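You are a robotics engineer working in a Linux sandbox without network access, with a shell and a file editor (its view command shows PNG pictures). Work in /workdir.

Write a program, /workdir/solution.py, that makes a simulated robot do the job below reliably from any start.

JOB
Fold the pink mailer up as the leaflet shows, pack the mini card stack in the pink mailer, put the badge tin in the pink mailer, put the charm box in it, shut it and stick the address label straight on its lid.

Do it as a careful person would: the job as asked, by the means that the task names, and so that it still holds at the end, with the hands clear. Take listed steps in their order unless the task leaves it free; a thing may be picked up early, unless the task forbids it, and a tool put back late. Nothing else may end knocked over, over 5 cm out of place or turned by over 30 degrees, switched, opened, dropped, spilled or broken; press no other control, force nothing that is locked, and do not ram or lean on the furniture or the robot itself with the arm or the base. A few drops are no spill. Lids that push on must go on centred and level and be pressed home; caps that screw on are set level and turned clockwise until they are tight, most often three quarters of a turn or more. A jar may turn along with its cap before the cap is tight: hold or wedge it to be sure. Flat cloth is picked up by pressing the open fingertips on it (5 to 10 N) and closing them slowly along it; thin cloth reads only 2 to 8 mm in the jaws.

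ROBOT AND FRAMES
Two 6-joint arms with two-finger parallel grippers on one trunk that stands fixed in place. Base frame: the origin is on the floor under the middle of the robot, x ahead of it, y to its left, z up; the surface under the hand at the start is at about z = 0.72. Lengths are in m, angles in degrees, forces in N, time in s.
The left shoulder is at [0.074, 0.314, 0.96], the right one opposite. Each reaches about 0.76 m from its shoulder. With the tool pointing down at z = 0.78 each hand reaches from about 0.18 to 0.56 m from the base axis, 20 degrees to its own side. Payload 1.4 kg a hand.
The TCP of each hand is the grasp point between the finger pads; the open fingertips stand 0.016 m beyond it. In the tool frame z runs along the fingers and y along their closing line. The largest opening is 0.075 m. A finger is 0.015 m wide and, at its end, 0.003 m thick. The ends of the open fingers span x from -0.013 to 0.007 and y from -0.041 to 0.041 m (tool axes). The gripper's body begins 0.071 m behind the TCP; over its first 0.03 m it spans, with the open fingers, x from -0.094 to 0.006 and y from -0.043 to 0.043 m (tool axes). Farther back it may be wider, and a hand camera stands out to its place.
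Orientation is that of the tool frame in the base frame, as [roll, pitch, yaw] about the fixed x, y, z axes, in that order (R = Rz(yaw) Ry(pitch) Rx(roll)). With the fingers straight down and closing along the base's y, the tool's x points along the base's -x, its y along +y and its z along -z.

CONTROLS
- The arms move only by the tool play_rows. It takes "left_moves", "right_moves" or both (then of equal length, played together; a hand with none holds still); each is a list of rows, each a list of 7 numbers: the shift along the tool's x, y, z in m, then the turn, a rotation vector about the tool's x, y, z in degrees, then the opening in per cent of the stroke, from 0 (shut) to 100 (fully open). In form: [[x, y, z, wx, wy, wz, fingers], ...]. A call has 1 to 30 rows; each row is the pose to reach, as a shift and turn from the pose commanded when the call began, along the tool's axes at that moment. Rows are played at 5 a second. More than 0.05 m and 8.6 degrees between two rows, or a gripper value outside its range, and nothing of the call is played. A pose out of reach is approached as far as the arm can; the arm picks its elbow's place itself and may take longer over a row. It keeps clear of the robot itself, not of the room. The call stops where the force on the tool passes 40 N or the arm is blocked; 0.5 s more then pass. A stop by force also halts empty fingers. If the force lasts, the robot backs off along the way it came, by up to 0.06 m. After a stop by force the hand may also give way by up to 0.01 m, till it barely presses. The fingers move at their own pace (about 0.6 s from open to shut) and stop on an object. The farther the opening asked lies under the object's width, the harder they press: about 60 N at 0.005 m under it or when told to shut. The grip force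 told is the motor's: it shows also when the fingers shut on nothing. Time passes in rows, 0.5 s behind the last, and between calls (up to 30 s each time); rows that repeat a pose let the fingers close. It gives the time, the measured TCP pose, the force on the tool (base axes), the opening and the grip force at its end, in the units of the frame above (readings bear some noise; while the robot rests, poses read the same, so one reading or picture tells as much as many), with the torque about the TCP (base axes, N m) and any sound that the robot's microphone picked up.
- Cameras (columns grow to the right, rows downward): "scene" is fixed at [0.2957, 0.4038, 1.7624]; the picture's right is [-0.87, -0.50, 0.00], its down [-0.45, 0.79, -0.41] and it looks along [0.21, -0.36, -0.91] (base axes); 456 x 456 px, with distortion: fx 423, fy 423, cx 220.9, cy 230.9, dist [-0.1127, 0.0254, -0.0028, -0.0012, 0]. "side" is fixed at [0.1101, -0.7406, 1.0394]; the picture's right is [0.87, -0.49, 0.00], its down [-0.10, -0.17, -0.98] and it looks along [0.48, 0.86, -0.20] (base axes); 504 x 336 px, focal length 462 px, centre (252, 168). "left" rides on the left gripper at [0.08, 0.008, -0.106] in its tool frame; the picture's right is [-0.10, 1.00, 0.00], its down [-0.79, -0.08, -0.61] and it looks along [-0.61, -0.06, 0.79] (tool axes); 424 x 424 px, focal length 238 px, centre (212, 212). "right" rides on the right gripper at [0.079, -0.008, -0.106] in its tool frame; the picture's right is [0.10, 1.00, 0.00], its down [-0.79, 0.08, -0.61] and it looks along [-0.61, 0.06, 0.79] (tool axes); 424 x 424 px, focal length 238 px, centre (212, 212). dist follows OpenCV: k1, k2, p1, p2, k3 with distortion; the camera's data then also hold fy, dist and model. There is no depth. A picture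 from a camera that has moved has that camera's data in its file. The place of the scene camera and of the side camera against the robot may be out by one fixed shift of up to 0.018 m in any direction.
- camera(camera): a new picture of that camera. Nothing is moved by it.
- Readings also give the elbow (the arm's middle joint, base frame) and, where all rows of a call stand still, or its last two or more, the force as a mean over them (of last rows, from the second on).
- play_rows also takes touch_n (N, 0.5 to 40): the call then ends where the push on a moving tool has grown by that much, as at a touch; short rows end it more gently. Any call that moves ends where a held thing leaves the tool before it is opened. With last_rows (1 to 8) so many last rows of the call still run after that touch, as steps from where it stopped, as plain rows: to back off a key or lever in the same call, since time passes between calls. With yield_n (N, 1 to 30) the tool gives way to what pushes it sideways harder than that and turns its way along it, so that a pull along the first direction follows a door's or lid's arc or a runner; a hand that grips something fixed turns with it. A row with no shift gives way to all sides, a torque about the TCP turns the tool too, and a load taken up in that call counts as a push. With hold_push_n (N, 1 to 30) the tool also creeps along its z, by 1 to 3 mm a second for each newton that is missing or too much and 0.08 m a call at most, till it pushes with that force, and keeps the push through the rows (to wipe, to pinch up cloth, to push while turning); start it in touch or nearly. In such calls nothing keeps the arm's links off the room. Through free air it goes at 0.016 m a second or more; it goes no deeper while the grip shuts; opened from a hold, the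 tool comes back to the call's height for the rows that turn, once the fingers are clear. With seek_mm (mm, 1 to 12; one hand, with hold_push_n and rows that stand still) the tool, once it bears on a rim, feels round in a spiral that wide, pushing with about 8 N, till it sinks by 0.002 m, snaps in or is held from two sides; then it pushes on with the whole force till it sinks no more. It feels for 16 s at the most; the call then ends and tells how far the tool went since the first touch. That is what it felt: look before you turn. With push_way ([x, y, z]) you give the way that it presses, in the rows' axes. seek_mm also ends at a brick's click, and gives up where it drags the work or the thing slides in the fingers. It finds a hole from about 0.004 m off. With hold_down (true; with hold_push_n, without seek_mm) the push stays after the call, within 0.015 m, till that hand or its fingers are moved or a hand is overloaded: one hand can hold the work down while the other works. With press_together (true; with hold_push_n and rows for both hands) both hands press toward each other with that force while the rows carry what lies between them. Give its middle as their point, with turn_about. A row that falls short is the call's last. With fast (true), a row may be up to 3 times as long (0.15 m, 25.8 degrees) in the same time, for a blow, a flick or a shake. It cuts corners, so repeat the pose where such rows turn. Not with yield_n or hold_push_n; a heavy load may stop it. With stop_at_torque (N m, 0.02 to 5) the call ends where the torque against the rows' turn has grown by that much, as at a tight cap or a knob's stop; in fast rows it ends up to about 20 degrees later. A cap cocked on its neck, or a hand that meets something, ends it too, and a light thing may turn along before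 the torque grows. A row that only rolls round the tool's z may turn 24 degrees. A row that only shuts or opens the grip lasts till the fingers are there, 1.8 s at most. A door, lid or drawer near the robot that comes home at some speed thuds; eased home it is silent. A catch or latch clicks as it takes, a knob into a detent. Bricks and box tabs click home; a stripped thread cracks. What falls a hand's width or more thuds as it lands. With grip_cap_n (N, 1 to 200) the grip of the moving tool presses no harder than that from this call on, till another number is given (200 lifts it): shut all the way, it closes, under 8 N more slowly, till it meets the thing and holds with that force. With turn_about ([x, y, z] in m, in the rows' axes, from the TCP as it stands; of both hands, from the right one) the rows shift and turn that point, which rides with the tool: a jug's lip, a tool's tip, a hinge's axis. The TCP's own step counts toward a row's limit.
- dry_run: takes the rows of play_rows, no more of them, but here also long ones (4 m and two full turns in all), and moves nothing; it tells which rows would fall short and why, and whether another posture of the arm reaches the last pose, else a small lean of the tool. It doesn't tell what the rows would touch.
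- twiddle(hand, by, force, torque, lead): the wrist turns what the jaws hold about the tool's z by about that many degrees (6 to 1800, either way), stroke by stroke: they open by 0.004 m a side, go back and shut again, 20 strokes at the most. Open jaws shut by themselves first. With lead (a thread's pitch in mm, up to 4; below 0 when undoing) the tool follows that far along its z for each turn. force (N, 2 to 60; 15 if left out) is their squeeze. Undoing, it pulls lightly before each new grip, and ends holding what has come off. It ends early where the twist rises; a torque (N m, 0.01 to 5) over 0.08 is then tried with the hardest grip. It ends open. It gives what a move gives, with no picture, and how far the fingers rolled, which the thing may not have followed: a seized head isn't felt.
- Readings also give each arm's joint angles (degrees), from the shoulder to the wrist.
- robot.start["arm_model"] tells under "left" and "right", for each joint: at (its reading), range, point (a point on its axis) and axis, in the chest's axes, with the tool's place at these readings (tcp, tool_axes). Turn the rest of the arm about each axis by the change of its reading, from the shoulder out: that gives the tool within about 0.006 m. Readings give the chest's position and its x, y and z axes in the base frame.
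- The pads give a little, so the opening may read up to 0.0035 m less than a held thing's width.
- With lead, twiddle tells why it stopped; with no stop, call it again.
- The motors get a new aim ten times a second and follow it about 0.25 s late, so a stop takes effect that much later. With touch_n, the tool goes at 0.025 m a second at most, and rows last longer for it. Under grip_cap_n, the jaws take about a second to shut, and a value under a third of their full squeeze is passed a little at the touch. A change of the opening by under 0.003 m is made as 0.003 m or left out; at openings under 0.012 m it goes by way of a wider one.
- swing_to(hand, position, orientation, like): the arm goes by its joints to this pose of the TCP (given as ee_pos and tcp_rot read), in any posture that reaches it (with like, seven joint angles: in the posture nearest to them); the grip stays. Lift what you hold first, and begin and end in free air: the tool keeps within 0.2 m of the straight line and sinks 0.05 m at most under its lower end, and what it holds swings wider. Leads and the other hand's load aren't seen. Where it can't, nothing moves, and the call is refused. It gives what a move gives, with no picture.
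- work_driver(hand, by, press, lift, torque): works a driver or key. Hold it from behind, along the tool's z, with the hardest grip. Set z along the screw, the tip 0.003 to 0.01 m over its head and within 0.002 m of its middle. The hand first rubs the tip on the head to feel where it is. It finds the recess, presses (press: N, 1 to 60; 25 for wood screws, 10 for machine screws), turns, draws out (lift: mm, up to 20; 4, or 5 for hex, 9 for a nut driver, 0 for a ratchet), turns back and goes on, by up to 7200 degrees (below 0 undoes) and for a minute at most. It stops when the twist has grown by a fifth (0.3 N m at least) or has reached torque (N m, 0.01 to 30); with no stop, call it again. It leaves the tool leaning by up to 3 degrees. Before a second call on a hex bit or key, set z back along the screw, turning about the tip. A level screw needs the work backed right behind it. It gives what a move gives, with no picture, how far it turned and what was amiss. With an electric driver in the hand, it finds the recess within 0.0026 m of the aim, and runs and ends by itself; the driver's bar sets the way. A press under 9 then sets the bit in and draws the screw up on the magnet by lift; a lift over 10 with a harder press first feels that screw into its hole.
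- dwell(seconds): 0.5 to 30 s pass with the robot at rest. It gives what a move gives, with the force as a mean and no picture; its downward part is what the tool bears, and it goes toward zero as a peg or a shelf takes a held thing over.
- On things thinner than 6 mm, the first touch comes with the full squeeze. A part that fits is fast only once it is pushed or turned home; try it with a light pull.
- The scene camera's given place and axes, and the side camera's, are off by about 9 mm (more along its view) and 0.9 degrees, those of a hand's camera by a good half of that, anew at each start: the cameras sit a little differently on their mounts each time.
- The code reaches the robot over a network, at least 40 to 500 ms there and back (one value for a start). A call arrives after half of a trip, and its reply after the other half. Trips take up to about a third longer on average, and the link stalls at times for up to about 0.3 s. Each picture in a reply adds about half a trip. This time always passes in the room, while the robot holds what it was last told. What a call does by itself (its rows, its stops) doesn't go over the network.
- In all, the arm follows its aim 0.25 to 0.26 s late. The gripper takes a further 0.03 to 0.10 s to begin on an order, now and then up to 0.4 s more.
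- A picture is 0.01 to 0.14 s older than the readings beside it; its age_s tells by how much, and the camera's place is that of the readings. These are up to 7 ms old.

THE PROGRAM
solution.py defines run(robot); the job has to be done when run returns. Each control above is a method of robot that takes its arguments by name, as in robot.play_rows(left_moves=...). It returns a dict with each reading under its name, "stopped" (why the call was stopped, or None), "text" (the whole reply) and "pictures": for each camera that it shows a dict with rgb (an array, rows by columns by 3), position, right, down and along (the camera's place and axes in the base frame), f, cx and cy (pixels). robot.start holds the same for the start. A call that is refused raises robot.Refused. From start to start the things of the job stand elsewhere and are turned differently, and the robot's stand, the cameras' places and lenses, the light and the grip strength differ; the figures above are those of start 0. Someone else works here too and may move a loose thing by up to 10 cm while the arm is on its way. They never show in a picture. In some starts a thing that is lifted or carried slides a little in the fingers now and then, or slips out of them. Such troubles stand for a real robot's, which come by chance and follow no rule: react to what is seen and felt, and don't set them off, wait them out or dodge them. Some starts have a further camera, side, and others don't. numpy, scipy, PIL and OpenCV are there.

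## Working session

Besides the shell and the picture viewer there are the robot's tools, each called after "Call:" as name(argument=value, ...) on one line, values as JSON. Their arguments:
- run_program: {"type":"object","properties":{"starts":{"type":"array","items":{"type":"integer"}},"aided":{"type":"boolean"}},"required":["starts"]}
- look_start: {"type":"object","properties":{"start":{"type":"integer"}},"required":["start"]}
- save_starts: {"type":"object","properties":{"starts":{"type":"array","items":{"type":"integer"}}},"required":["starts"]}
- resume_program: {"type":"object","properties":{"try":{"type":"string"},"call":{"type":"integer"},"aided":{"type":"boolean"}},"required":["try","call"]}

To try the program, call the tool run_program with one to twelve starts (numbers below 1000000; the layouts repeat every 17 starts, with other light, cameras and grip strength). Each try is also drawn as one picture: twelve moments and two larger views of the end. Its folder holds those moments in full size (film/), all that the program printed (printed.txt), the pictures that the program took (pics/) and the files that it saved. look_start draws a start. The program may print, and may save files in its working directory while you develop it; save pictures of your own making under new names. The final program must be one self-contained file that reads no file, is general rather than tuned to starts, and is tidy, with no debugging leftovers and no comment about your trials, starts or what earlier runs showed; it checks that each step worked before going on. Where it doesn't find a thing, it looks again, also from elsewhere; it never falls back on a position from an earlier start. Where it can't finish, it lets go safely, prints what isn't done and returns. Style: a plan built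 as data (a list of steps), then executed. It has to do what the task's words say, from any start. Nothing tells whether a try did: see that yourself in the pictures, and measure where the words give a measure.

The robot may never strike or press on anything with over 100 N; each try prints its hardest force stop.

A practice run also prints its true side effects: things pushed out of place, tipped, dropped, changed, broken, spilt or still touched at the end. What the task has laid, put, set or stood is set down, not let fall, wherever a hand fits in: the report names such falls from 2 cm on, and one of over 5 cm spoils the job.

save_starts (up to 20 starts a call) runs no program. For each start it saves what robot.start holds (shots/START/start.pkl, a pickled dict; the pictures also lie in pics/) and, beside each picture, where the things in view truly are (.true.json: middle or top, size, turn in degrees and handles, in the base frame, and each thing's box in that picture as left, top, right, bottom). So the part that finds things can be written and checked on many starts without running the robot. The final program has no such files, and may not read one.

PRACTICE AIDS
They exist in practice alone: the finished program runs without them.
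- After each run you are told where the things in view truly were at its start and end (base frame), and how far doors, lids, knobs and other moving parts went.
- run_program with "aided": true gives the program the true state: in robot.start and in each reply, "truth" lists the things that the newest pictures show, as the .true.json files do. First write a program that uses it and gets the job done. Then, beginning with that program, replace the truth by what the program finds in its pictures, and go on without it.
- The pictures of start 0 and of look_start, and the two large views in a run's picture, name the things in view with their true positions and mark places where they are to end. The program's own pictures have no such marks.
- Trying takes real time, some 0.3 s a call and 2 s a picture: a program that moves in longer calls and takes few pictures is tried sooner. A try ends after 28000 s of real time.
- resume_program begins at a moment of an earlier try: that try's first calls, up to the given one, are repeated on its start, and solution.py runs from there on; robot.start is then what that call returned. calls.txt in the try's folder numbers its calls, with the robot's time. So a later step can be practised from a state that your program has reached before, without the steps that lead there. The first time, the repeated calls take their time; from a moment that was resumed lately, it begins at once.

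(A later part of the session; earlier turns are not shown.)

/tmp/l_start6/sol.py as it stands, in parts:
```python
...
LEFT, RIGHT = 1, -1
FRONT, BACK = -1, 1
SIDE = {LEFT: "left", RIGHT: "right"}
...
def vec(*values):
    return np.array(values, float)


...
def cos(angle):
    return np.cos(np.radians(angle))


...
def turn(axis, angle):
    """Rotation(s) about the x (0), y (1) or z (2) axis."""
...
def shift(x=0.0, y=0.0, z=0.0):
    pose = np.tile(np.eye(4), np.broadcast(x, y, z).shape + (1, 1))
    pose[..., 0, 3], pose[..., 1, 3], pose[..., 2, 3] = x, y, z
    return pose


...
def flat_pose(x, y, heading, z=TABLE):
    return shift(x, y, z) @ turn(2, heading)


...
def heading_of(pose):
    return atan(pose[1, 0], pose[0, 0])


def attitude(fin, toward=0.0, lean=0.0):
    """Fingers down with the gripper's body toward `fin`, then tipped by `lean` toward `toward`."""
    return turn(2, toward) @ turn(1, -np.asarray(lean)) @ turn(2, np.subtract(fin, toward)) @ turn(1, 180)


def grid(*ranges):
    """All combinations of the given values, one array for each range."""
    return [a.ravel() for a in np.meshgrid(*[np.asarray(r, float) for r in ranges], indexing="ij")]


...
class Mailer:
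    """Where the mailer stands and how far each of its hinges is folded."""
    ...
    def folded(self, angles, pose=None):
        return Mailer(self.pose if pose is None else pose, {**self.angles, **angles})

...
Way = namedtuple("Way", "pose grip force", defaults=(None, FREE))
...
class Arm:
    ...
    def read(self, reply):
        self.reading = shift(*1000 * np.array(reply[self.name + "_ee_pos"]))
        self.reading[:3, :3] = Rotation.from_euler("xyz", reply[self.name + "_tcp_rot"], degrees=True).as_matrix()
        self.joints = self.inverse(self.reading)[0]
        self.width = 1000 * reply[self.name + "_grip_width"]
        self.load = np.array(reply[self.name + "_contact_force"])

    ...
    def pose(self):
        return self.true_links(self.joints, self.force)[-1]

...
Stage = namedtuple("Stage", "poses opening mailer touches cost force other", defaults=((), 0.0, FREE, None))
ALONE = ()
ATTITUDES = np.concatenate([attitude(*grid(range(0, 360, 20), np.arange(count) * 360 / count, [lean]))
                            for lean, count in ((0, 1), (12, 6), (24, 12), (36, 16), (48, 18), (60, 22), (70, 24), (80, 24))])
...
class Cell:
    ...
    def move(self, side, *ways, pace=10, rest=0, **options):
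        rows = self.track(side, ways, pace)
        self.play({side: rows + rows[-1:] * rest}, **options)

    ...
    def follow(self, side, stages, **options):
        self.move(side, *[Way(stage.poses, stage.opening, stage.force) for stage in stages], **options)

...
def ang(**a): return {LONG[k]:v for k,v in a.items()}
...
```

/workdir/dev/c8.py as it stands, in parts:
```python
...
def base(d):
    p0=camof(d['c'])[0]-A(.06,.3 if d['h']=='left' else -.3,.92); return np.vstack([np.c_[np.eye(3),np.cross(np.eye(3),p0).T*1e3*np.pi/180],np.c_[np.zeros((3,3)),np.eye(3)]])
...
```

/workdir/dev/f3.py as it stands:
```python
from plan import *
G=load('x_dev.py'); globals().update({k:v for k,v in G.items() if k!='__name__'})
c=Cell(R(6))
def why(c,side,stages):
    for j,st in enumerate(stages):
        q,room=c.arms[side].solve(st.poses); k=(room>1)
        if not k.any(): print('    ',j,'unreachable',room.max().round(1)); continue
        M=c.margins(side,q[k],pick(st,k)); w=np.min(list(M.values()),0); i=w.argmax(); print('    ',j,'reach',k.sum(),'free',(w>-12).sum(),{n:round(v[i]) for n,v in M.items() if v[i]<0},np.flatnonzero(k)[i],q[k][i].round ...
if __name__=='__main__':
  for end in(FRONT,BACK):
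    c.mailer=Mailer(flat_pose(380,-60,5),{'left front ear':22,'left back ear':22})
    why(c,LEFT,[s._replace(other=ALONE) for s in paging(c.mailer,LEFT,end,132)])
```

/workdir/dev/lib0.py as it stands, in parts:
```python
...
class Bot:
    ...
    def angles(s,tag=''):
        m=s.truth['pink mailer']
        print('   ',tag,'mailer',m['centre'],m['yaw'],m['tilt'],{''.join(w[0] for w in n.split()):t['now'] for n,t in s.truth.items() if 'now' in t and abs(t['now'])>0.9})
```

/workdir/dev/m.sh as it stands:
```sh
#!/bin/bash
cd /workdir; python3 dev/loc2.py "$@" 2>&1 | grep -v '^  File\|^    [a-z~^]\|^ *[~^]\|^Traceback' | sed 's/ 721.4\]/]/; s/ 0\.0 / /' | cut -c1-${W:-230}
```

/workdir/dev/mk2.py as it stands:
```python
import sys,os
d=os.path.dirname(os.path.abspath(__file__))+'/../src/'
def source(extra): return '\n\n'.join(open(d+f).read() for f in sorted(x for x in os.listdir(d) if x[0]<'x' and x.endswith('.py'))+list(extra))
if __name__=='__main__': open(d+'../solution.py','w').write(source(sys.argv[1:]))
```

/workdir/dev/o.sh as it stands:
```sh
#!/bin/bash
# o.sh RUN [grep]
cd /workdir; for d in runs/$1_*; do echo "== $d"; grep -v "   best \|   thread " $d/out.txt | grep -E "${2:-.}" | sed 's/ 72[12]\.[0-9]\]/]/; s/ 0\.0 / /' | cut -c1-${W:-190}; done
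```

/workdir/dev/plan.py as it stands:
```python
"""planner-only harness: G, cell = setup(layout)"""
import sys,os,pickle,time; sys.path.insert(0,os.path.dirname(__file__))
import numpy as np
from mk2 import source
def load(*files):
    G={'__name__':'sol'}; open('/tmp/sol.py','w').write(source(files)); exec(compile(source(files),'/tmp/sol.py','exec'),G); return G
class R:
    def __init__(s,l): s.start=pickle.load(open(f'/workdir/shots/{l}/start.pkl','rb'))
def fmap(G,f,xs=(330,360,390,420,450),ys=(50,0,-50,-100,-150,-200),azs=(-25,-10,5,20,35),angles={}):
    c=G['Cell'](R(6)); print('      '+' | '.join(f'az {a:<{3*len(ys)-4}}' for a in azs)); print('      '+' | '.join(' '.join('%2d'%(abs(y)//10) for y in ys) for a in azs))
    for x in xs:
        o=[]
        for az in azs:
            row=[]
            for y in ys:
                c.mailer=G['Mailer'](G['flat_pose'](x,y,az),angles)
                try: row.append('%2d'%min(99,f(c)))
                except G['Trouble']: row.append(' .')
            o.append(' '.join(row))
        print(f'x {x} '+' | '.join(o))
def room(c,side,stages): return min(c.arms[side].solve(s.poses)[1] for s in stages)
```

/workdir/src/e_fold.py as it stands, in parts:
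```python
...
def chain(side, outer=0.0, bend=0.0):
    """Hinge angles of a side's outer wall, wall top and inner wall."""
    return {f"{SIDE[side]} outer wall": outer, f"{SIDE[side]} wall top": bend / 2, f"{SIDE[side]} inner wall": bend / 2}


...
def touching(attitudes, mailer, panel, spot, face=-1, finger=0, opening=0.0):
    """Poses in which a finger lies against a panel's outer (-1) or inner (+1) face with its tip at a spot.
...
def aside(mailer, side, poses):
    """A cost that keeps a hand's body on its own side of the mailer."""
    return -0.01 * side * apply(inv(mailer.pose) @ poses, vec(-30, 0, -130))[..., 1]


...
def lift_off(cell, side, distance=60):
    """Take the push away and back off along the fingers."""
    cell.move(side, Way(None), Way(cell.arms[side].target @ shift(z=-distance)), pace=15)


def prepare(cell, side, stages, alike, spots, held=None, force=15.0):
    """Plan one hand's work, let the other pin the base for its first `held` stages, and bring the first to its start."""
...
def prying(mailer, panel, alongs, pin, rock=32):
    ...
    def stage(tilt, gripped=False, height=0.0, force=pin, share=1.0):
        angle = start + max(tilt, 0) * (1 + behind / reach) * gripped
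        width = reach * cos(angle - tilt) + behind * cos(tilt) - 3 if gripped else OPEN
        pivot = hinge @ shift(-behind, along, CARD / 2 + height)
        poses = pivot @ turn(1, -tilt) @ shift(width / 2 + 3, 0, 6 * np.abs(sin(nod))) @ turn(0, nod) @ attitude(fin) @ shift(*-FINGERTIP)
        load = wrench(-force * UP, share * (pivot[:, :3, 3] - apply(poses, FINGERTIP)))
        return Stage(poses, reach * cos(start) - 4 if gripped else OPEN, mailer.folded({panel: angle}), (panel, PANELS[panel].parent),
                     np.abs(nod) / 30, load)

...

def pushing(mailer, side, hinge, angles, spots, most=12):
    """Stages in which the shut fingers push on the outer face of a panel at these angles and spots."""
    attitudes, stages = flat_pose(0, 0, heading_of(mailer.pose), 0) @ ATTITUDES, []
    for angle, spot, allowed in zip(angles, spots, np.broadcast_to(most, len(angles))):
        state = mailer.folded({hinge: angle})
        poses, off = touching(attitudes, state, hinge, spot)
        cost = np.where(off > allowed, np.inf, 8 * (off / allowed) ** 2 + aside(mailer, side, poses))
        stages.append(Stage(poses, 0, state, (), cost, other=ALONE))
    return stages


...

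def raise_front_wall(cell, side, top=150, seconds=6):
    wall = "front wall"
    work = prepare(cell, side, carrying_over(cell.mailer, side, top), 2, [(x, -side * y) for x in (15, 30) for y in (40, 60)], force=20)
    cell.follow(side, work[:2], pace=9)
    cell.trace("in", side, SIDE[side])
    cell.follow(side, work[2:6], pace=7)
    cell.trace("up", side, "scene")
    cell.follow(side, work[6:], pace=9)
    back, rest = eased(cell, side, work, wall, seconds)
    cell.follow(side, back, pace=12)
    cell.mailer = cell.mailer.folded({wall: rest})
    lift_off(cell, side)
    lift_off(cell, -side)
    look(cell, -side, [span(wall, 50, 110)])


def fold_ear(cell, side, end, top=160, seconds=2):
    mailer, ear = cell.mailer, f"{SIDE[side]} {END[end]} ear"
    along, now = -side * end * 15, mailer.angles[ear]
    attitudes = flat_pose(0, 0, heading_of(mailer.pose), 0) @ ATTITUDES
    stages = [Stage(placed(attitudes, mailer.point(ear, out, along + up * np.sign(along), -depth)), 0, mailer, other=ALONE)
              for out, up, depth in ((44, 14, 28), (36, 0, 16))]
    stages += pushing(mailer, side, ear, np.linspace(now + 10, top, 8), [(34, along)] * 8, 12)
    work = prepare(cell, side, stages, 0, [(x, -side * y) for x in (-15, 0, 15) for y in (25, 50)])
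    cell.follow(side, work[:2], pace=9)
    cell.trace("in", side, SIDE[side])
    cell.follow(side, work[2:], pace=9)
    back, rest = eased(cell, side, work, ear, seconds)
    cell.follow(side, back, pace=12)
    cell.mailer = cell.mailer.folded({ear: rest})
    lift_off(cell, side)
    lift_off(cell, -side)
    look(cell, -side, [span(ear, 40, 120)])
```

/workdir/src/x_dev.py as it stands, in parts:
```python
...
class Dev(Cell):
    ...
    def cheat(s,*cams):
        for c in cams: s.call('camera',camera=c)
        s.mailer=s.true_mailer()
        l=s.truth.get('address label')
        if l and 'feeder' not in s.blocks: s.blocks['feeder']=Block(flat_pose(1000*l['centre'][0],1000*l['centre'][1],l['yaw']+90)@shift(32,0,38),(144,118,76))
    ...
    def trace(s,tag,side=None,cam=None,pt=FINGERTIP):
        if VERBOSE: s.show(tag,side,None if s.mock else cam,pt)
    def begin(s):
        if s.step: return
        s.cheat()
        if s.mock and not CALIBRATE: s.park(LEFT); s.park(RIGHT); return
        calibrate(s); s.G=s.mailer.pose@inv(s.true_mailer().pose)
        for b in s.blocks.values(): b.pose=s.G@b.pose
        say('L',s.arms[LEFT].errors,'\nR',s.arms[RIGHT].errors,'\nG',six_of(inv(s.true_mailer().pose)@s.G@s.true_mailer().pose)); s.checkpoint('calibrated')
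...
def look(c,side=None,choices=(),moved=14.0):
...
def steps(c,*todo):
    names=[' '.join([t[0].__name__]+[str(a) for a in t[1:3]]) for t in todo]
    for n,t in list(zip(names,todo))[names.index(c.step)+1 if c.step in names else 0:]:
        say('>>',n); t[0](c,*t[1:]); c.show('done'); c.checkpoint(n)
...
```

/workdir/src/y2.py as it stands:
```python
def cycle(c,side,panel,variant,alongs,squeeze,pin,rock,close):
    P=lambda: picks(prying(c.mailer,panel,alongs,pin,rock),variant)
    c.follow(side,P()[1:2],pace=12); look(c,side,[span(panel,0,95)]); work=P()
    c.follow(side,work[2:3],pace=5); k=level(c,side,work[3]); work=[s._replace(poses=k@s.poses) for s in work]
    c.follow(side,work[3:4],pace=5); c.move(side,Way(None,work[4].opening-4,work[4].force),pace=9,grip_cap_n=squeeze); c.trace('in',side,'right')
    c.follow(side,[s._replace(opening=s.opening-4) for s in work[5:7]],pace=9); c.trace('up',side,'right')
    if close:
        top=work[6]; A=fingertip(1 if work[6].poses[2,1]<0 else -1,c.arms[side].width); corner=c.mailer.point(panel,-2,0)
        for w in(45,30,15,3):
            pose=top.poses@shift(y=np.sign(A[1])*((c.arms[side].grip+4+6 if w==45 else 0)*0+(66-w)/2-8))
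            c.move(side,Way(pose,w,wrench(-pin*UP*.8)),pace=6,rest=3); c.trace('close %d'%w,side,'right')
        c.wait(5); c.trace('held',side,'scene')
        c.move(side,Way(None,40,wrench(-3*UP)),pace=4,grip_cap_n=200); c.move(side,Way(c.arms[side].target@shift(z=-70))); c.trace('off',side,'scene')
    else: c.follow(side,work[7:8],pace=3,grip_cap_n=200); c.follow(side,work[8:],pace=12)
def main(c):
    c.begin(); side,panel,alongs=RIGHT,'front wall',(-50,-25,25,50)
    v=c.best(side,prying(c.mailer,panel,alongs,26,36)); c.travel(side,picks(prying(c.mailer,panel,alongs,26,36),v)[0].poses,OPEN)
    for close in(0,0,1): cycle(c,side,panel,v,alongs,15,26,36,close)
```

Call:
resume_program(try="038_start6", call=50, aided=true)

```text
start 6: the program ran to its end; ended at 145 s after 25 calls; force stops 1, the hardest at 40 N; side effects: none; picture: runs/040_start6/film.png
truly, at the start (base frame, m): pink mailer middle [0.379, 0.035, 0.721], turned -98.0 degrees; mini card stack middle [0.535, 0.41, 0.734], turned 20.0 degrees; pink mailer inside top [0.383, 0.034, 0.723], turned -98.0 degrees; badge tin middle [0.579, 0.329, 0.734], turned 6.0 degrees; charm box middle [0.576, 0.234, 0.734], turned 11.0 degrees; address label middle [0.458, -0.385, 0.795], turned -66.0 degrees; pink mailer right front ear middle [0.284, -0.061, 0.721], turned to -0.0 degrees (shut 90.0, open 0.0); pink mailer front wall middle [0.297, 0.046, 0.721], turned to 0.0 degrees (shut 90.0, open 0.0); pink mailer right outer wall middle [0.363, -0.084, 0.721], turned to -0.0 degrees (shut 90.0, open 0.0); pink mailer right wall top middle [0.358, -0.118, 0.721], turned to -0.0 degrees (shut 90.0, open 0.0); pink mailer right inner wall middle [0.354, -0.152, 0.721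], turned to -0.0 degrees (shut 90.0, open 0.0); pink mailer right back ear middle [0.445, -0.082, 0.721], turned to 0.0 degrees (shut 90.0, open 0.0); pink mailer back wall middle [0.461, 0.024, 0.721], turned to -0.0 degrees (shut 90.0, open 0.0); pink mailer left front ear middle [0.312, 0.152, 0.721], turned to -0.0 degrees (shut 90.0, open 0.0); pink mailer left outer wall middle [0.395, 0.154, 0.721], turned to -0.0 degrees (shut 90.0, open 0.0); pink mailer right lid wing middle [0.528, -0.086, 0.721], turned to 0.0 degrees (shut 90.0, open 0.0)
truly, at the end (base frame, m): pink mailer middle [0.377, 0.034, 0.722], turned -98.0 degrees; mini card stack middle [0.535, 0.41, 0.734], turned 20.0 degrees; pink mailer inside top [0.381, 0.033, 0.723], turned -98.0 degrees; badge tin middle [0.579, 0.329, 0.734], turned 6.0 degrees; charm box middle [0.576, 0.234, 0.734], turned 11.0 degrees; address label middle [0.458, -0.385, 0.795], turned -66.0 degrees; pink mailer front wall middle [0.297, 0.045, 0.733], turned to 21.2 degrees (shut 90.0, open 0.0); pink mailer right front ear middle [0.283, -0.062, 0.732], turned to 0.0 degrees (shut 90.0, open 0.0); pink mailer right outer wall middle [0.36, -0.085, 0.722], turned to 0.5 degrees (shut 90.0, open 0.0); pink mailer right wall top middle [0.355, -0.119, 0.722], turned to -0.0 degrees (shut 90.0, open 0.0); pink mailer right inner wall middle [0.351, -0.153, 0.722], turned to -0.0 degrees (shut 90.0, open 0.0); pink mailer left front ear middle [0.313, 0.152, 0.732], turned to 0.0 degrees (shut 90.0, open 0.0); pink mailer back wall middle [0.459, 0.023, 0.721], turned to -0.0 degrees (shut 90.0, open 0.0); pink mailer right back ear middle [0.443, -0.084, 0.722], turned to 0.0 degrees (shut 90.0, open 0.0); pink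 mailer left outer wall middle [0.393, 0.153, 0.722], turned to 0.2 degrees (shut 90.0, open 0.0); pink mailer left wall top middle [0.398, 0.187, 0.722], turned to -0.1 degrees (shut 90.0, open 0.0)
truly, parts that move: pink mailer right front ear turns from 90 (shut) to 0 (open) degrees: -0 at the start, -0 to -0 on the way, 0 at the end; pink mailer front wall turns from 90 (shut) to 0 (open) degrees: 0 at the start, 0 to 21.2 on the way, 21.2 at the end; pink mailer right outer wall turns from 90 (shut) to 0 (open) degrees: -0 at the start, -0 to 0.9 on the way, 0.5 at the end; pink mailer right wall top turns from 90 (shut) to 0 (open) degrees: -0 at the start, -0 to -0 on the way, -0 at the end; pink mailer right inner wall turns from 90 (shut) to 0 (open) degrees: -0 at the start, -0 to -0 on the way, -0 at the end; pink mailer right back ear turns from 90 (shut) to 0 (open) degrees: 0 at the start, 0 to 0 on the way, 0 at the end; pink mailer back wall turns from 90 (shut) to 0 (open) degrees: -0 at the start, -0.1 to -0 on the way, -0 at the end; pink mailer left front ear turns from 90 (shut) to 0 (open) degrees: -0 at the start, -0 to -0 on the way, 0 at the end
```

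```bash
cd /workdir; dev/o.sh 040
```

```text
== runs/040_start6
resumed /workdir/runs/038_start6/ck_0050.pkl calibrated
   look #54 91 0.92 d[ 0.   1.5 -0.1 -0.2 -0.   0.1] moved[0.  1.5 0.1] ±0.5 fw=-0±2(0)
   level [-0.9 -0.5]
   level [-1.7 -1.3]
#60 t123 in tip[-82.7 -56.2   0.7] err[-1.5 -5.3  0.6] F[ 0.2  3.4 27.4] w67.2 lag [74.  9.] | [376.  35. 722.] -8.0 0 row=0.7
#62 t126 up tip[-81.1 -56.6  21.2] err[-10.7  -6.5  -2.3] F[-0.6 -1.5 20.1] w54.5 lag [69.  4.] | [377.  35. 722.] -8.0 0 fw=11 row=0.9
   look #67 68 0.88 d[-0.1  2.5  0.5 -0.1  0.  -0. ] moved[-1.  -0.1 -0.2] ±0.5 fw=10±2(11)
   level [-2.  -1.4]
   level [-2.2 -1.4]
#73 t141 in tip[-81.6 -52.8   0.1] err[-0.4 -1.8  0.3] F[-0.   1.5 26.3] w67.8 lag [75. 10.] | [375.  34. 722.] -8.0 0 fw=11 row=0.9
   STOP #74 stopped in row 6 (right hand): the force on the tool passed its limit at 40 N (the readings are from after the stop); the commanded pose is now the measured one []
    ~~~~~~~~~^^^^^^^^^^^^^^^^^^^^^^^^^^^^^^^^^^^^^^^^^^^^^^^^^^^^^^^^^^^^^^^^^^^^^^^^^^^^^^^^^^^^^^
  File "solution.py", line 477, in move
    self.play({side: rows + rows[-1:] * rest}, **options)
    ~~~~~~~~~^^^^^^^^^^^^^^^^^^^^^^^^^^^^^^^^^^^^^^^^^^^^
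  File "solution.py", line 452, in play
    raise Trouble(f"a move ended early ({reply['stopped']})")
<run_path>.Trouble: a move ended early (stopped in row 6 (right hand): the force on the tool passed its limit at 40 N (the readings are from after the stop); the commanded pose is now the me
```

```bash
cd /workdir && sed -i 's/alongs,26,36/alongs,20,36/g; s/alongs,15,26,36/alongs,13,20,36/; s/c.move(side,Way(c.arms\[side\].target@shift(z=-70)))/c.move(side,Way(shift(z=50)@c.arms[side].target@shift(z=-10)))/' src/y2.py && python3 dev/mk2.py x_dev.py y2.py
```

```text
(no output)
```

Call:
resume_program(try="038_start6", call=50, aided=true)

```text
start 6: the program ran to its end; ended at 166 s after 44 calls; force stops 1, the hardest at 40 N; side effects: swap box front is still touched; picture: runs/041_start6/film.png
truly, at the start (base frame, m): pink mailer middle [0.379, 0.035, 0.721], turned -98.0 degrees; mini card stack middle [0.535, 0.41, 0.734], turned 20.0 degrees; pink mailer inside top [0.383, 0.034, 0.723], turned -98.0 degrees; badge tin middle [0.579, 0.329, 0.734], turned 6.0 degrees; charm box middle [0.576, 0.234, 0.734], turned 11.0 degrees; address label middle [0.458, -0.385, 0.795], turned -66.0 degrees; pink mailer right front ear middle [0.284, -0.061, 0.721], turned to -0.0 degrees (shut 90.0, open 0.0); pink mailer front wall middle [0.297, 0.046, 0.721], turned to 0.0 degrees (shut 90.0, open 0.0); pink mailer right outer wall middle [0.363, -0.084, 0.721], turned to -0.0 degrees (shut 90.0, open 0.0); pink mailer right wall top middle [0.358, -0.118, 0.721], turned to -0.0 degrees (shut 90.0, open 0.0); pink mailer right inner wall middle [0.354, -0.152, 0.721], turned to -0.0 degrees (shut 90.0, open 0.0); pink mailer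 right back ear middle [0.445, -0.082, 0.721], turned to 0.0 degrees (shut 90.0, open 0.0); pink mailer back wall middle [0.461, 0.024, 0.721], turned to -0.0 degrees (shut 90.0, open 0.0); pink mailer left front ear middle [0.312, 0.152, 0.721], turned to -0.0 degrees (shut 90.0, open 0.0); pink mailer left outer wall middle [0.395, 0.154, 0.721], turned to -0.0 degrees (shut 90.0, open 0.0); pink mailer right lid wing middle [0.528, -0.086, 0.721], turned to 0.0 degrees (shut 90.0, open 0.0)
truly, at the end (base frame, m): pink mailer middle [0.379, 0.036, 0.721], turned -100.0 degrees; mini card stack middle [0.535, 0.41, 0.734], turned 20.0 degrees; pink mailer inside top [0.383, 0.035, 0.723], turned -100.0 degrees; badge tin middle [0.579, 0.329, 0.734], turned 6.0 degrees; charm box middle [0.576, 0.234, 0.734], turned 11.0 degrees; address label middle [0.458, -0.385, 0.795], turned -66.0 degrees; pink mailer front wall middle [0.317, 0.047, 0.75], turned to 67.2 degrees (shut 90.0, open 0.0); pink mailer right front ear middle [0.298, -0.059, 0.749], turned to 0.0 degrees (shut 90.0, open 0.0); pink mailer right outer wall middle [0.358, -0.082, 0.721], turned to 0.2 degrees (shut 90.0, open 0.0); pink mailer right wall top middle [0.352, -0.117, 0.722], turned to -0.1 degrees (shut 90.0, open 0.0); pink mailer right inner wall middle [0.346, -0.15, 0.722], turned to -0.0 degrees (shut 90.0, open 0.0); pink mailer left front ear middle [0.336, 0.153, 0.749], turned to -0.0 degrees (shut 90.0, open 0.0); pink mailer back wall middle [0.461, 0.021, 0.721], turned to 0.0 degrees (shut 90.0, open 0.0); pink mailer right back ear middle [0.441, -0.084, 0.721], turned to 0.2 degrees (shut 90.0, open 0.0); pink mailer left outer wall middle [0.4, 0.154, 0.722], turned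 to 0.1 degrees (shut 90.0, open 0.0); pink mailer left back ear middle [0.479, 0.127, 0.722], turned to 0.1 degrees (shut 90.0, open 0.0)
truly, parts that move: pink mailer right front ear turns from 90 (shut) to 0 (open) degrees: -0 at the start, -0 to -0 on the way, 0 at the end; pink mailer front wall turns from 90 (shut) to 0 (open) degrees: 0 at the start, 0 to 67.5 on the way, 67.2 at the end; pink mailer right outer wall turns from 90 (shut) to 0 (open) degrees: -0 at the start, -0 to 0.8 on the way, 0.2 at the end; pink mailer right wall top turns from 90 (shut) to 0 (open) degrees: -0 at the start, -0.1 to -0 on the way, -0.1 at the end; pink mailer right inner wall turns from 90 (shut) to 0 (open) degrees: -0 at the start, -0 to -0 on the way, -0 at the end; pink mailer right back ear turns from 90 (shut) to 0 (open) degrees: 0 at the start, 0 to 0.2 on the way, 0.2 at the end; pink mailer back wall turns from 90 (shut) to 0 (open) degrees: -0 at the start, -0.1 to 0.1 on the way, 0 at the end; pink mailer left front ear turns from 90 (shut) to 0 (open) degrees: -0 at the start, -0 to -0 on the way, -0 at the end
```

```bash
cd /workdir; dev/o.sh 041
```

```text
== runs/041_start6
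resumed /workdir/runs/038_start6/ck_0050.pkl calibrated
   look #54 92 0.92 d[ 0.1  1.4  0.1 -0.2 -0.2  0.1] moved[0.1 1.4 0.1] ±0.5 fw=-0±2(0)
   level [-1.4 -1.1]
   level [-1.7 -1.4]
#60 t123 in tip[-83.1 -54.6  -0.1] err[-1.9 -3.7 -0.2] F[ 0.5 -0.1 20.8] w68.5 lag [58.  7.] | [376.  35. 721.] -8.0 0 
#62 t125 up tip[-79.4 -55.8  20.9] err[-9.1 -5.7 -2.5] F[-1.3 -1.2 15.2] w55.4 lag [53.  4.] | [377.  35. 722.] -8.0 0 fw=7.9
   look #67 67 0.87 d[ 0.4  2.2  0.8 -0.2 -0.1  0. ] moved[-0.5 -0.3 -0.1] ±0.5 fw=8±2(8)
   level [-2.5 -2.1]
   level [-2.6 -2.2]
#73 t139 in tip[-81.9 -52.1  -0.9] err[-0.7 -1.1 -0.2] F[-0.6  1.3 20.3] w67.2 lag [60.  8.] | [376.  35. 722.] -8.0 0 fw=8.0
#75 t142 up tip[-78.6 -53.8  21.7] err[-8.9 -3.7 -0.4] F[-1.1 -0.1 15.6] w58.5 lag [55.  3.] | [378.  34. 721.] -8.0 0 fw=46 row=0.8
   look #80 53 0.84 d[ 0.   2.6  1.4 -0.  -0.1 -0.1] moved[-0.4  0.5 -0.1] ±2.1 fw=17±3(19)
   level [-3.1 -2.6]
   level [-3.2 -2.7]
#86 t155 in tip[-81.8 -53.5  -1.4] err[-0.6 -2.6 -0.1] F[ 1.   1.3 19. ] w68.2 lag [59.  7.] | [374.  35. 722.] -8.0 0 fw=19 row=0.5
#88 t158 up tip[-79.6 -55.5  20.5] err[-11.3  -5.4  -0.1] F[-3.  -1.6 16.2] w55.7 lag [56.  3.] | [374.  35. 721.] -8.0 0 fw=60 row=0.5
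#90 t160 close 45 tip[-78.8 -55.9  20.7] err[-12.5  -5.8   1.6] F[-4.5 -2.4 14. ] w55.7 lag [50.  5.] | [374.  35. 721.] -8.0 0 fw=61 row=0.5
#92 t163 close 30 tip[-78.6 -56.1  20.7] err[-18.4  -6.1   6. ] F[-5.5 -1.5 13.6] w55.6 lag [57.  6.] | [374.  35. 721.] -8.0 0 fw=62 row=0.5
   STOP #93 stopped in row 5 (right hand): the force on the tool passed its limit at 40 N (the readings are from after the stop); the commanded pose is now the measured one []
    ~~~~~~^^^^^^^^^^^^^^^^^^^^^^^^^^^^^^^^^^^^^^^^^^^^^^^^^^^
  File "solution.py", line 477, in move
    self.play({side: rows + rows[-1:] * rest}, **options)
    ~~~~~~~~~^^^^^^^^^^^^^^^^^^^^^^^^^^^^^^^^^^^^^^^^^^^^
  File "solution.py", line 452, in play
    raise Trouble(f"a move ended early ({reply['stopped']})")
<run_path>.Trouble: a move ended early (stopped in row 5 (right hand): the force on the tool passed its limit at 40 N (the readings are from after the stop); the commanded pose is now the me
```

```bash
cd /workdir && python3 - <<'E'
s=open('src/e_fold.py').read()
s=s.replace("reach * cos(start) - 4 if gripped","reach * cos(start) - 7 if gripped")
a=s.index('def pushing(');b=s.index('def raise_front_wall(')
s=s[:a]+'''def pushing(state, side, panel, spot, most=12, attitudes=ATTITUDES, opening=0.0):
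    """A stage in which a fingertip pushes on a panel's outer face, or on its edge with the tip at `most` off the face."""
    poses, off = touching(flat_pose(0, 0, heading_of(state.pose), 0) @ attitudes, state, panel, spot, -1, side * (opening > 0), opening)
    return Stage(poses, opening, state, (), np.where(off > most, np.inf, 8 * (off / most) ** 2 + aside(state, side, poses)), other=ALONE)


def coming_up(mailer, stage, away):
    """Two stages that bring the fingers down beside where they begin to push."""
    return [Stage(shift(*away + vec(0, 0, height)) @ stage.poses, 0, mailer, other=ALONE) for height in (50, 0)]


def carrying_over(mailer, side, top):
    """Stages in which the shut fingers come against the front wall's raised edge and carry the wall over the base."""
    wall = "front wall"
    push = [pushing(mailer.folded({wall: angle}), side, wall, (np.interp(angle, (25, 80), (54, 44)), -side * 55),
                    np.interp(angle, (30, 100), (26, 12))) for angle in np.linspace(mailer.angles[wall] + 8, top, 9)]
    return coming_up(mailer, push[0], -18 * mailer.pose[:3, 0]) + push


def rolling(mailer, side):
    """Stages that carry a side's inner wall up and over and then close both fingers on the double wall."""
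    inner, outer = (f"{SIDE[side]} {name} wall" for name in ("inner", "outer"))
    bent = mailer.angles[inner] + mailer.angles[f"{SIDE[side]} wall top"]
    stages = [pushing(mailer.folded(chain(side, *angles)), side, inner, (out, 0), most)
              for *angles, out, most in ((1, bent + 8, 50, 24), (6, 50, 40, 22), (24, 70, 34, 16), (45, 80, 32, 12), (70, 90, 32, 12))]
    nod, lean, twist = grid(range(0, 50, 8), range(-10, 41, 10), (-12, 0, 12))
    for bend, opening, least, most in ((95, 46, 10, 40), (120, 36, 0, 20), (150, 26, -10, 10), (180, 12, -10, 0)):
        across = (turn(1, -nod) @ turn(0, side * lean) @ attitude(180 + twist * (bend < 130)))[(lean >= least) & (lean <= most)]
        stage = pushing(mailer.folded(chain(side, 90, bend)), side, inner, (32, 0), 20, across, opening)
        stages.append(stage._replace(touches=(outer,)))
    return coming_up(mailer, stages[0], 18 * side * mailer.pose[:3, 1]) + stages


def roll_in(cell, side):
    work = prepare(cell, side, rolling(cell.mailer, side), 2, [(x, -side * y) for x in (-15, 10) for y in (30, 50)], force=20)
    cell.follow(side, work[:2], pace=9)
    cell.trace("in", side, SIDE[side])
    for i in range(2, len(work)):
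        cell.follow(side, work[i:i + 1], pace=8)
        cell.trace("roll", side, "scene")
    cell.move(side, Way(None, 0), rest=5, grip_cap_n=25)
    cell.trace("pinch", side, SIDE[side])
    cell.mailer = work[-1].mailer
    cell.move(side, Way(None, 26), rest=1, grip_cap_n=200)
    cell.trace("open", side, SIDE[side])
    lift_off(cell, side)
    lift_off(cell, -side)
    look(cell, side)


'''+s[b:]
s=s.replace('''stages += pushing(mailer, side, ear, np.linspace(now + 10, top, 8), [(34, along)] * 8, 12)''','''stages += [pushing(mailer.folded({ear: angle}), side, ear, (34, along)) for angle in np.linspace(now + 10, top, 8)]''')
open('src/e_fold.py','w').write(s)
E
cat > src/y1.py <<'E'
def main(c):
    c.begin()
    if c.mock and not c.step: c.robot.set(**SET); c.cheat()
    todo=[(pry,RIGHT,'front wall',(-50,-25,25,50),17,13,20,35,9,6),(pry,LEFT,'left lid wing',(-58,),17,7,13,34),(raise_back_wall,LEFT),(raise_front_wall,RIGHT),(fold_ear,RIGHT,FRONT),(fold_ear,RIGHT,BACK),(fold_ear,LEFT,FRONT),(fold_ear,LEFT,BACK),
      (pry,LEFT,'left inner wall',(-25,0,25),17,7,14,34),(roll_in,LEFT),(pry,RIGHT,'right inner wall',(-25,0,25),17,7,14,34),(roll_in,RIGHT)]
    steps(c,*todo[FROM:TO])
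FROM=0;TO=99;SET={}
E
time dev/m.sh 6 x_dev.py y1.py film=3 "G={'FROM':4,'TO':8,'SET':dict(fw=82,bw=80,l=10,llw=15),'VERBOSE':2}" "pose=(.39,-.04,8)" mu_table=.9
```

```text
>> fold_ear -1 -1
   NO WAY right
     0 reach 888 free 0 {'table': -22, 'mailer': -9}
     1 reach 871 free 0 {'table': -16, 'mailer': -12}
     2 reach 61 free 0 {'table': -10, 'feeder': -4, 'mailer': -16}
     3 reach 163 free 17 {'mailer': 0}
     4 reach 272 free 130 {}
     5 reach 408 free 298 {}
     6 reach 541 free 441 {}
     7 reach 667 free 564 {}
     8 reach 768 free 609 {}
     9 reach 826 free 565 {}
sol.Trouble: no clear way for the right hand

near {'d': 0.1, 'who': ('left_cap1', 'beam'), 'call': 1} hits []
real	0m1.674s
user	0m1.687s
sys	0m0.079s
```

```bash
cd /workdir && time dev/m.sh 6 x_dev.py y1.py film=1.5 "G={'FROM':9,'TO':10,'SET':dict(fw=82,bw=80,l=10,llw=15,lfe=82,lbe=82,rfe=82,rbe=82,lwt=10,liw=10),'VERBOSE':2}" "pose=(.39,-.04,8)" mu_table=.9
```

```text
>> roll_in 1
   NO WAY left
     0 reach 881 free 521 {}
     1 reach 864 free 37 {'table': -2}
     2 reach 196 free 17 {'table': -2, 'mailer': -2}
     3 reach 361 free 263 {}
     4 reach 534 free 503 {}
     5 reach 664 free 643 {}
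     6 reach 708 free 686 {}
     7 reach 43 free 43 {}
     8 reach 35 free 15 {}
     9 reach 12 free 0 {'mailer': -29}
     10 unreachable -1.4
sol.Trouble: no clear way for the left hand

near {'d': 0.1, 'who': ('left_cap1', 'beam'), 'call': 1} hits []
real	0m1.896s
user	0m2.261s
sys	0m0.066s
```

```bash
cd /workdir && sed -i 's/c.robot.set(\*\*SET); c.cheat()/c.robot.set(**SET); c.wait(.5); c.cheat()/' src/y1.py && time dev/m.sh 6 x_dev.py y1.py film=3 "G={'FROM':4,'TO':8,'SET':dict(fw=82,bw=80,l=10,llw=15),'VERBOSE':2}" "pose=(.39,-.04,8)" mu_table=.9
```

```text
>> fold_ear -1 -1
   thread right 0.6s room 30 effort -0 {'mailer': (-1, 9)} -40/60/48 -40/67/36 -60/90/36
   best left 0.7s room 61 effort -1 {} -100/-60/24
#8 t18 in tip[ -69.7 -121.    14.2] err[-0.3 -0.1  0.1] F[-3.2 -2.3  6.1] w-0.0 lag [4. 0.] | [390.  -40. ] 8.0 fw=82 bw=80 l=10 llw=15
#10 t25 far tip[-30.6 -61.9  17.2] err[ 5.3 -6.7 -1.7] F[-5.6 -0.7  2.9] w0.0 lag [8. 2.] | [390.  -40. ] 8.0 fw=78 bw=80 l=10 llw=15 rfe=147
#13 t32 done | [390.  -40. ] 8.0 fw=81 bw=80 l=10 llw=15 rfe=77
>> fold_ear -1 1
   thread right 0.5s room 10 effort 29 {'feeder': (-2, 2), 'mailer': (-3, 9)} -40/90/24 -40/90/36 -60/90/36 -80/90/36 -100/90/36 -100/60/24 -80/-0/24 -80/-22/36
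   best left 0.5s room 15 effort 232 {'mailer': (-9, 11), 'other arm': (-3, 3)} 60/-45/36
#18 t47 in tip[  69.9 -120.9   13.2] err[-0.1 -0.  -0.2] F[1.1 0.1 1.4] w-0.0 lag [6. 1.] | [390.  -40. ] 8.0 fw=80 bw=80 l=10 lfe=-1.6 llw=15 rfe=77
#20 t54 far tip[ 35.7 -60.2  18.1] err[-2.7 -5.6 -1.1] F[-5.  -3.8  5. ] w-0.0 lag [8. 1.] | [390.1 -40. ] 8.0 fw=80 bw=81 l=11 lfe=-1.5 llw=15 rfe=77 rbe=155
#23 t62 done | [389.7 -40. ] 8.1 fw=81 bw=79 l=10 lfe=-1.0 llw=15 rfe=77 rbe=81
>> fold_ear 1 -1
   thread left 0.6s room 15 effort -1 {'mailer': (-1, 2)} -100/-80/48 -100/-100/48
   best right 0.6s room 54 effort 14 {'mailer': (-1, 11), 'other arm': (-6, 2)} 0/-0/24
#28 t80 in tip[-70.5 120.5  14.2] err[-0.3 -0.1  0.4] F[-2.6  0.6  6. ] w0.0 lag [3. 0.] | [389.7 -40. ] 8.1 fw=82 bw=80 l=10 llw=15 rfe=76 rbe=80
#30 t86 far tip[-34.6  65.   14.9] err[ 3.3 10.4 -3.9] F[-0.7  7.3  4.6] w-0.0 lag [10.  2.] | [389.7 -40. ] 8.1 fw=84 bw=80 l=10 lfe=150 llw=15 rfe=76 rbe=80
#33 t92 done | [389.7 -40. ] 8.1 fw=81 bw=80 l=10 lfe=78 llw=15 rfe=76 rbe=80
>> fold_ear 1 1
   thread left 0.6s room 4 effort 31 {'table': (-3, 1), 'mailer': (-3, 5)} -140/-98/60 -140/-80/48 -120/-68/36 -120/-60/24 -100/-30/24
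   NO WAY right
     0 reach 2921 free 122 {'mailer': -1}
     1 reach 2629 free 1034 {}
     2 reach 2921 free 0 {'other arm': -20, 'mailer': -19}
     3 reach 2921 free 7 {'other arm': -5, 'mailer': -9}
     4 reach 2921 free 40 {'mailer': -4}
     5 reach 2921 free 88 {'mailer': -1}
     6 reach 2921 free 105 {'mailer': -1}
     7 reach 2921 free 109 {'mailer': -1}
     8 reach 2921 free 113 {'mailer': -1}
     9 reach 2921 free 116 {'mailer': -1}
     10 reach 2921 free 117 {'mailer': -1}
     11 reach 2921 free 120 {'mailer': -1}
sol.Trouble: no clear way for the right hand

near {'d': 0.009, 'who': ('left_cap7', 'right_cap7'), 'call': 21} hits [('lrail', 'left_front_ear'), ('lrail', 'left_lid_wing'), ('rf1_1', 'front_wall')]
real	0m20.040s
user	0m19.163s
sys	0m1.165s
```

```bash
cd /workdir && time dev/m.sh 6 x_dev.py y1.py film=1.5 "G={'FROM':9,'TO':10,'SET':dict(fw=82,bw=80,l=10,llw=15,lfe=82,lbe=82,rfe=82,rbe=82,lwt=10,liw=10),'VERBOSE':2}" "pose=(.39,-.04,8)" mu_table=.9
```

```text
>> roll_in 1
   NO WAY left
     0 reach 900 free 678 {}
     1 reach 884 free 267 {}
     2 reach 322 free 141 {}
     3 reach 361 free 263 {}
     4 reach 534 free 446 {}
     5 reach 664 free 506 {}
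     6 reach 708 free 431 {}
     7 reach 43 free 33 {}
     8 reach 35 free 5 {}
     9 reach 12 free 0 {'mailer': -29}
     10 unreachable -1.4
sol.Trouble: no clear way for the left hand

near {'d': 0.1, 'who': ('left_cap1', 'beam'), 'call': 1} hits []
real	0m1.832s
user	0m2.243s
sys	0m0.039s
```

```bash
cd /workdir && python3 - <<'E'
s=open('src/e_fold.py').read()
a=s.index('def rolling(');b=s.index('def roll_in(')
s=s[:a]+'''def rolling(mailer, side):
    """Stages that carry a side's inner wall up and over and then close both fingers on the double wall."""
    inner, outer = (f"{SIDE[side]} {name} wall" for name in ("inner", "outer"))
    bent, along = mailer.angles[inner] + mailer.angles[f"{SIDE[side]} wall top"], side * 20
    stages = [pushing(mailer.folded(chain(side, *angles)), side, inner, (out, along), most)
              for *angles, out, most in ((1, bent + 8, 50, 24), (6, 50, 38, 22), (24, 70, 30, 16), (45, 80, 28, 12), (70, 90, 27, 12))]
    nod, lean, twist = grid(range(0, 33, 4), range(-10, 31, 5), (-12, 0, 12))
    for bend, opening, least, most in ((95, 42, 5, 30), (120, 33, 0, 20), (150, 24, -5, 10), (180, 12, -5, 0)):
        across = (turn(1, -nod) @ turn(0, side * lean) @ attitude(180 + twist * (bend < 130)))[(lean >= least) & (lean <= most)]
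        stage = pushing(mailer.folded(chain(side, 90, bend)), side, inner, (26, along), 20, across, opening)
        stages.append(stage._replace(touches=(outer,)))
    return coming_up(mailer, stages[0], 18 * side * mailer.pose[:3, 1]) + stages


'''+s[b:]
s=s.replace("[(x, -side * y) for x in (-15, 0, 15) for y in (25, 50)])","[(x, -side * 135) for x in (-20, 0)], force=22)")
open('src/e_fold.py','w').write(s)
E
cat > dev/f4.py <<'E'
from f3 import *
c.mailer=Mailer(flat_pose(390,-40,8),ang(fw=82,bw=82,l=5,llw=15,lfe=85,lbe=85,rfe=85,rbe=85,lwt=10,liw=10,rwt=10,riw=10))
for s in(LEFT,RIGHT): why(c,s,rolling(c.mailer,s))
E
python3 dev/f4.py; rm -f out.txt
```

```text
     0 reach 910 free 677 {} 1344 [ -6.  38. 118.  33.  30. -23.]
     1 reach 906 free 269 {} 627 [  6.  26. 144. -14.  62.   0.]
     2 reach 903 free 156 {} 1776 [ -6.  48. 127.  -2.  20. -14.]
     3 reach 905 free 321 {} 1776 [ -2.  44. 131. -14.  21.  -2.]
     4 reach 874 free 520 {} 529 [  22.   22.  125.   27.   54. -109.]
     5 reach 801 free 587 {} 10 [  44.   27.  109.   43.   90. -108.]
     6 reach 748 free 498 {} 331 [ 48.  41.  87.  50. 114.  36.]
     7 reach 108 free 90 {} 71 [ 58.  56.  69.  79. 112. -94.]
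     8 reach 76 free 57 {} 73 [  58.   46.   90.   57.  113. -109.]
     9 reach 36 free 30 {'mailer': -5} 66 [  56.   35.  114.   26.  111. -116.]
     10 reach 3 free 3 {'mailer': -10} 51 [  59.   35.  127.    4.  120. -116.]
     0 reach 813 free 617 {} 1355 [-20.  57.  89.  66.  23. -50.]
     1 reach 818 free 277 {} 361 [ -9.  39. 113.  23.  54. -36.]
     2 reach 837 free 146 {} 1380 [-14.  74.  68.  84.  29. -70.]
     3 reach 832 free 308 {} 1380 [-12.  69.  75.  79.  27. -66.]
     4 reach 834 free 497 {} 604 [ 3. 63. 65. 81. 68. 29.]
     5 reach 817 free 602 {} 56 [  24.   27.  108.   48.   78. -105.]
     6 reach 795 free 587 {} 404 [ 48.  36. 106.  34. 126. -22.]
     7 reach 6 free 6 {} 105 [  52.   34.  114.   42.  125. -115.]
     8 unreachable -2.1
     9 unreachable -25.8
     10 unreachable -34.9
```

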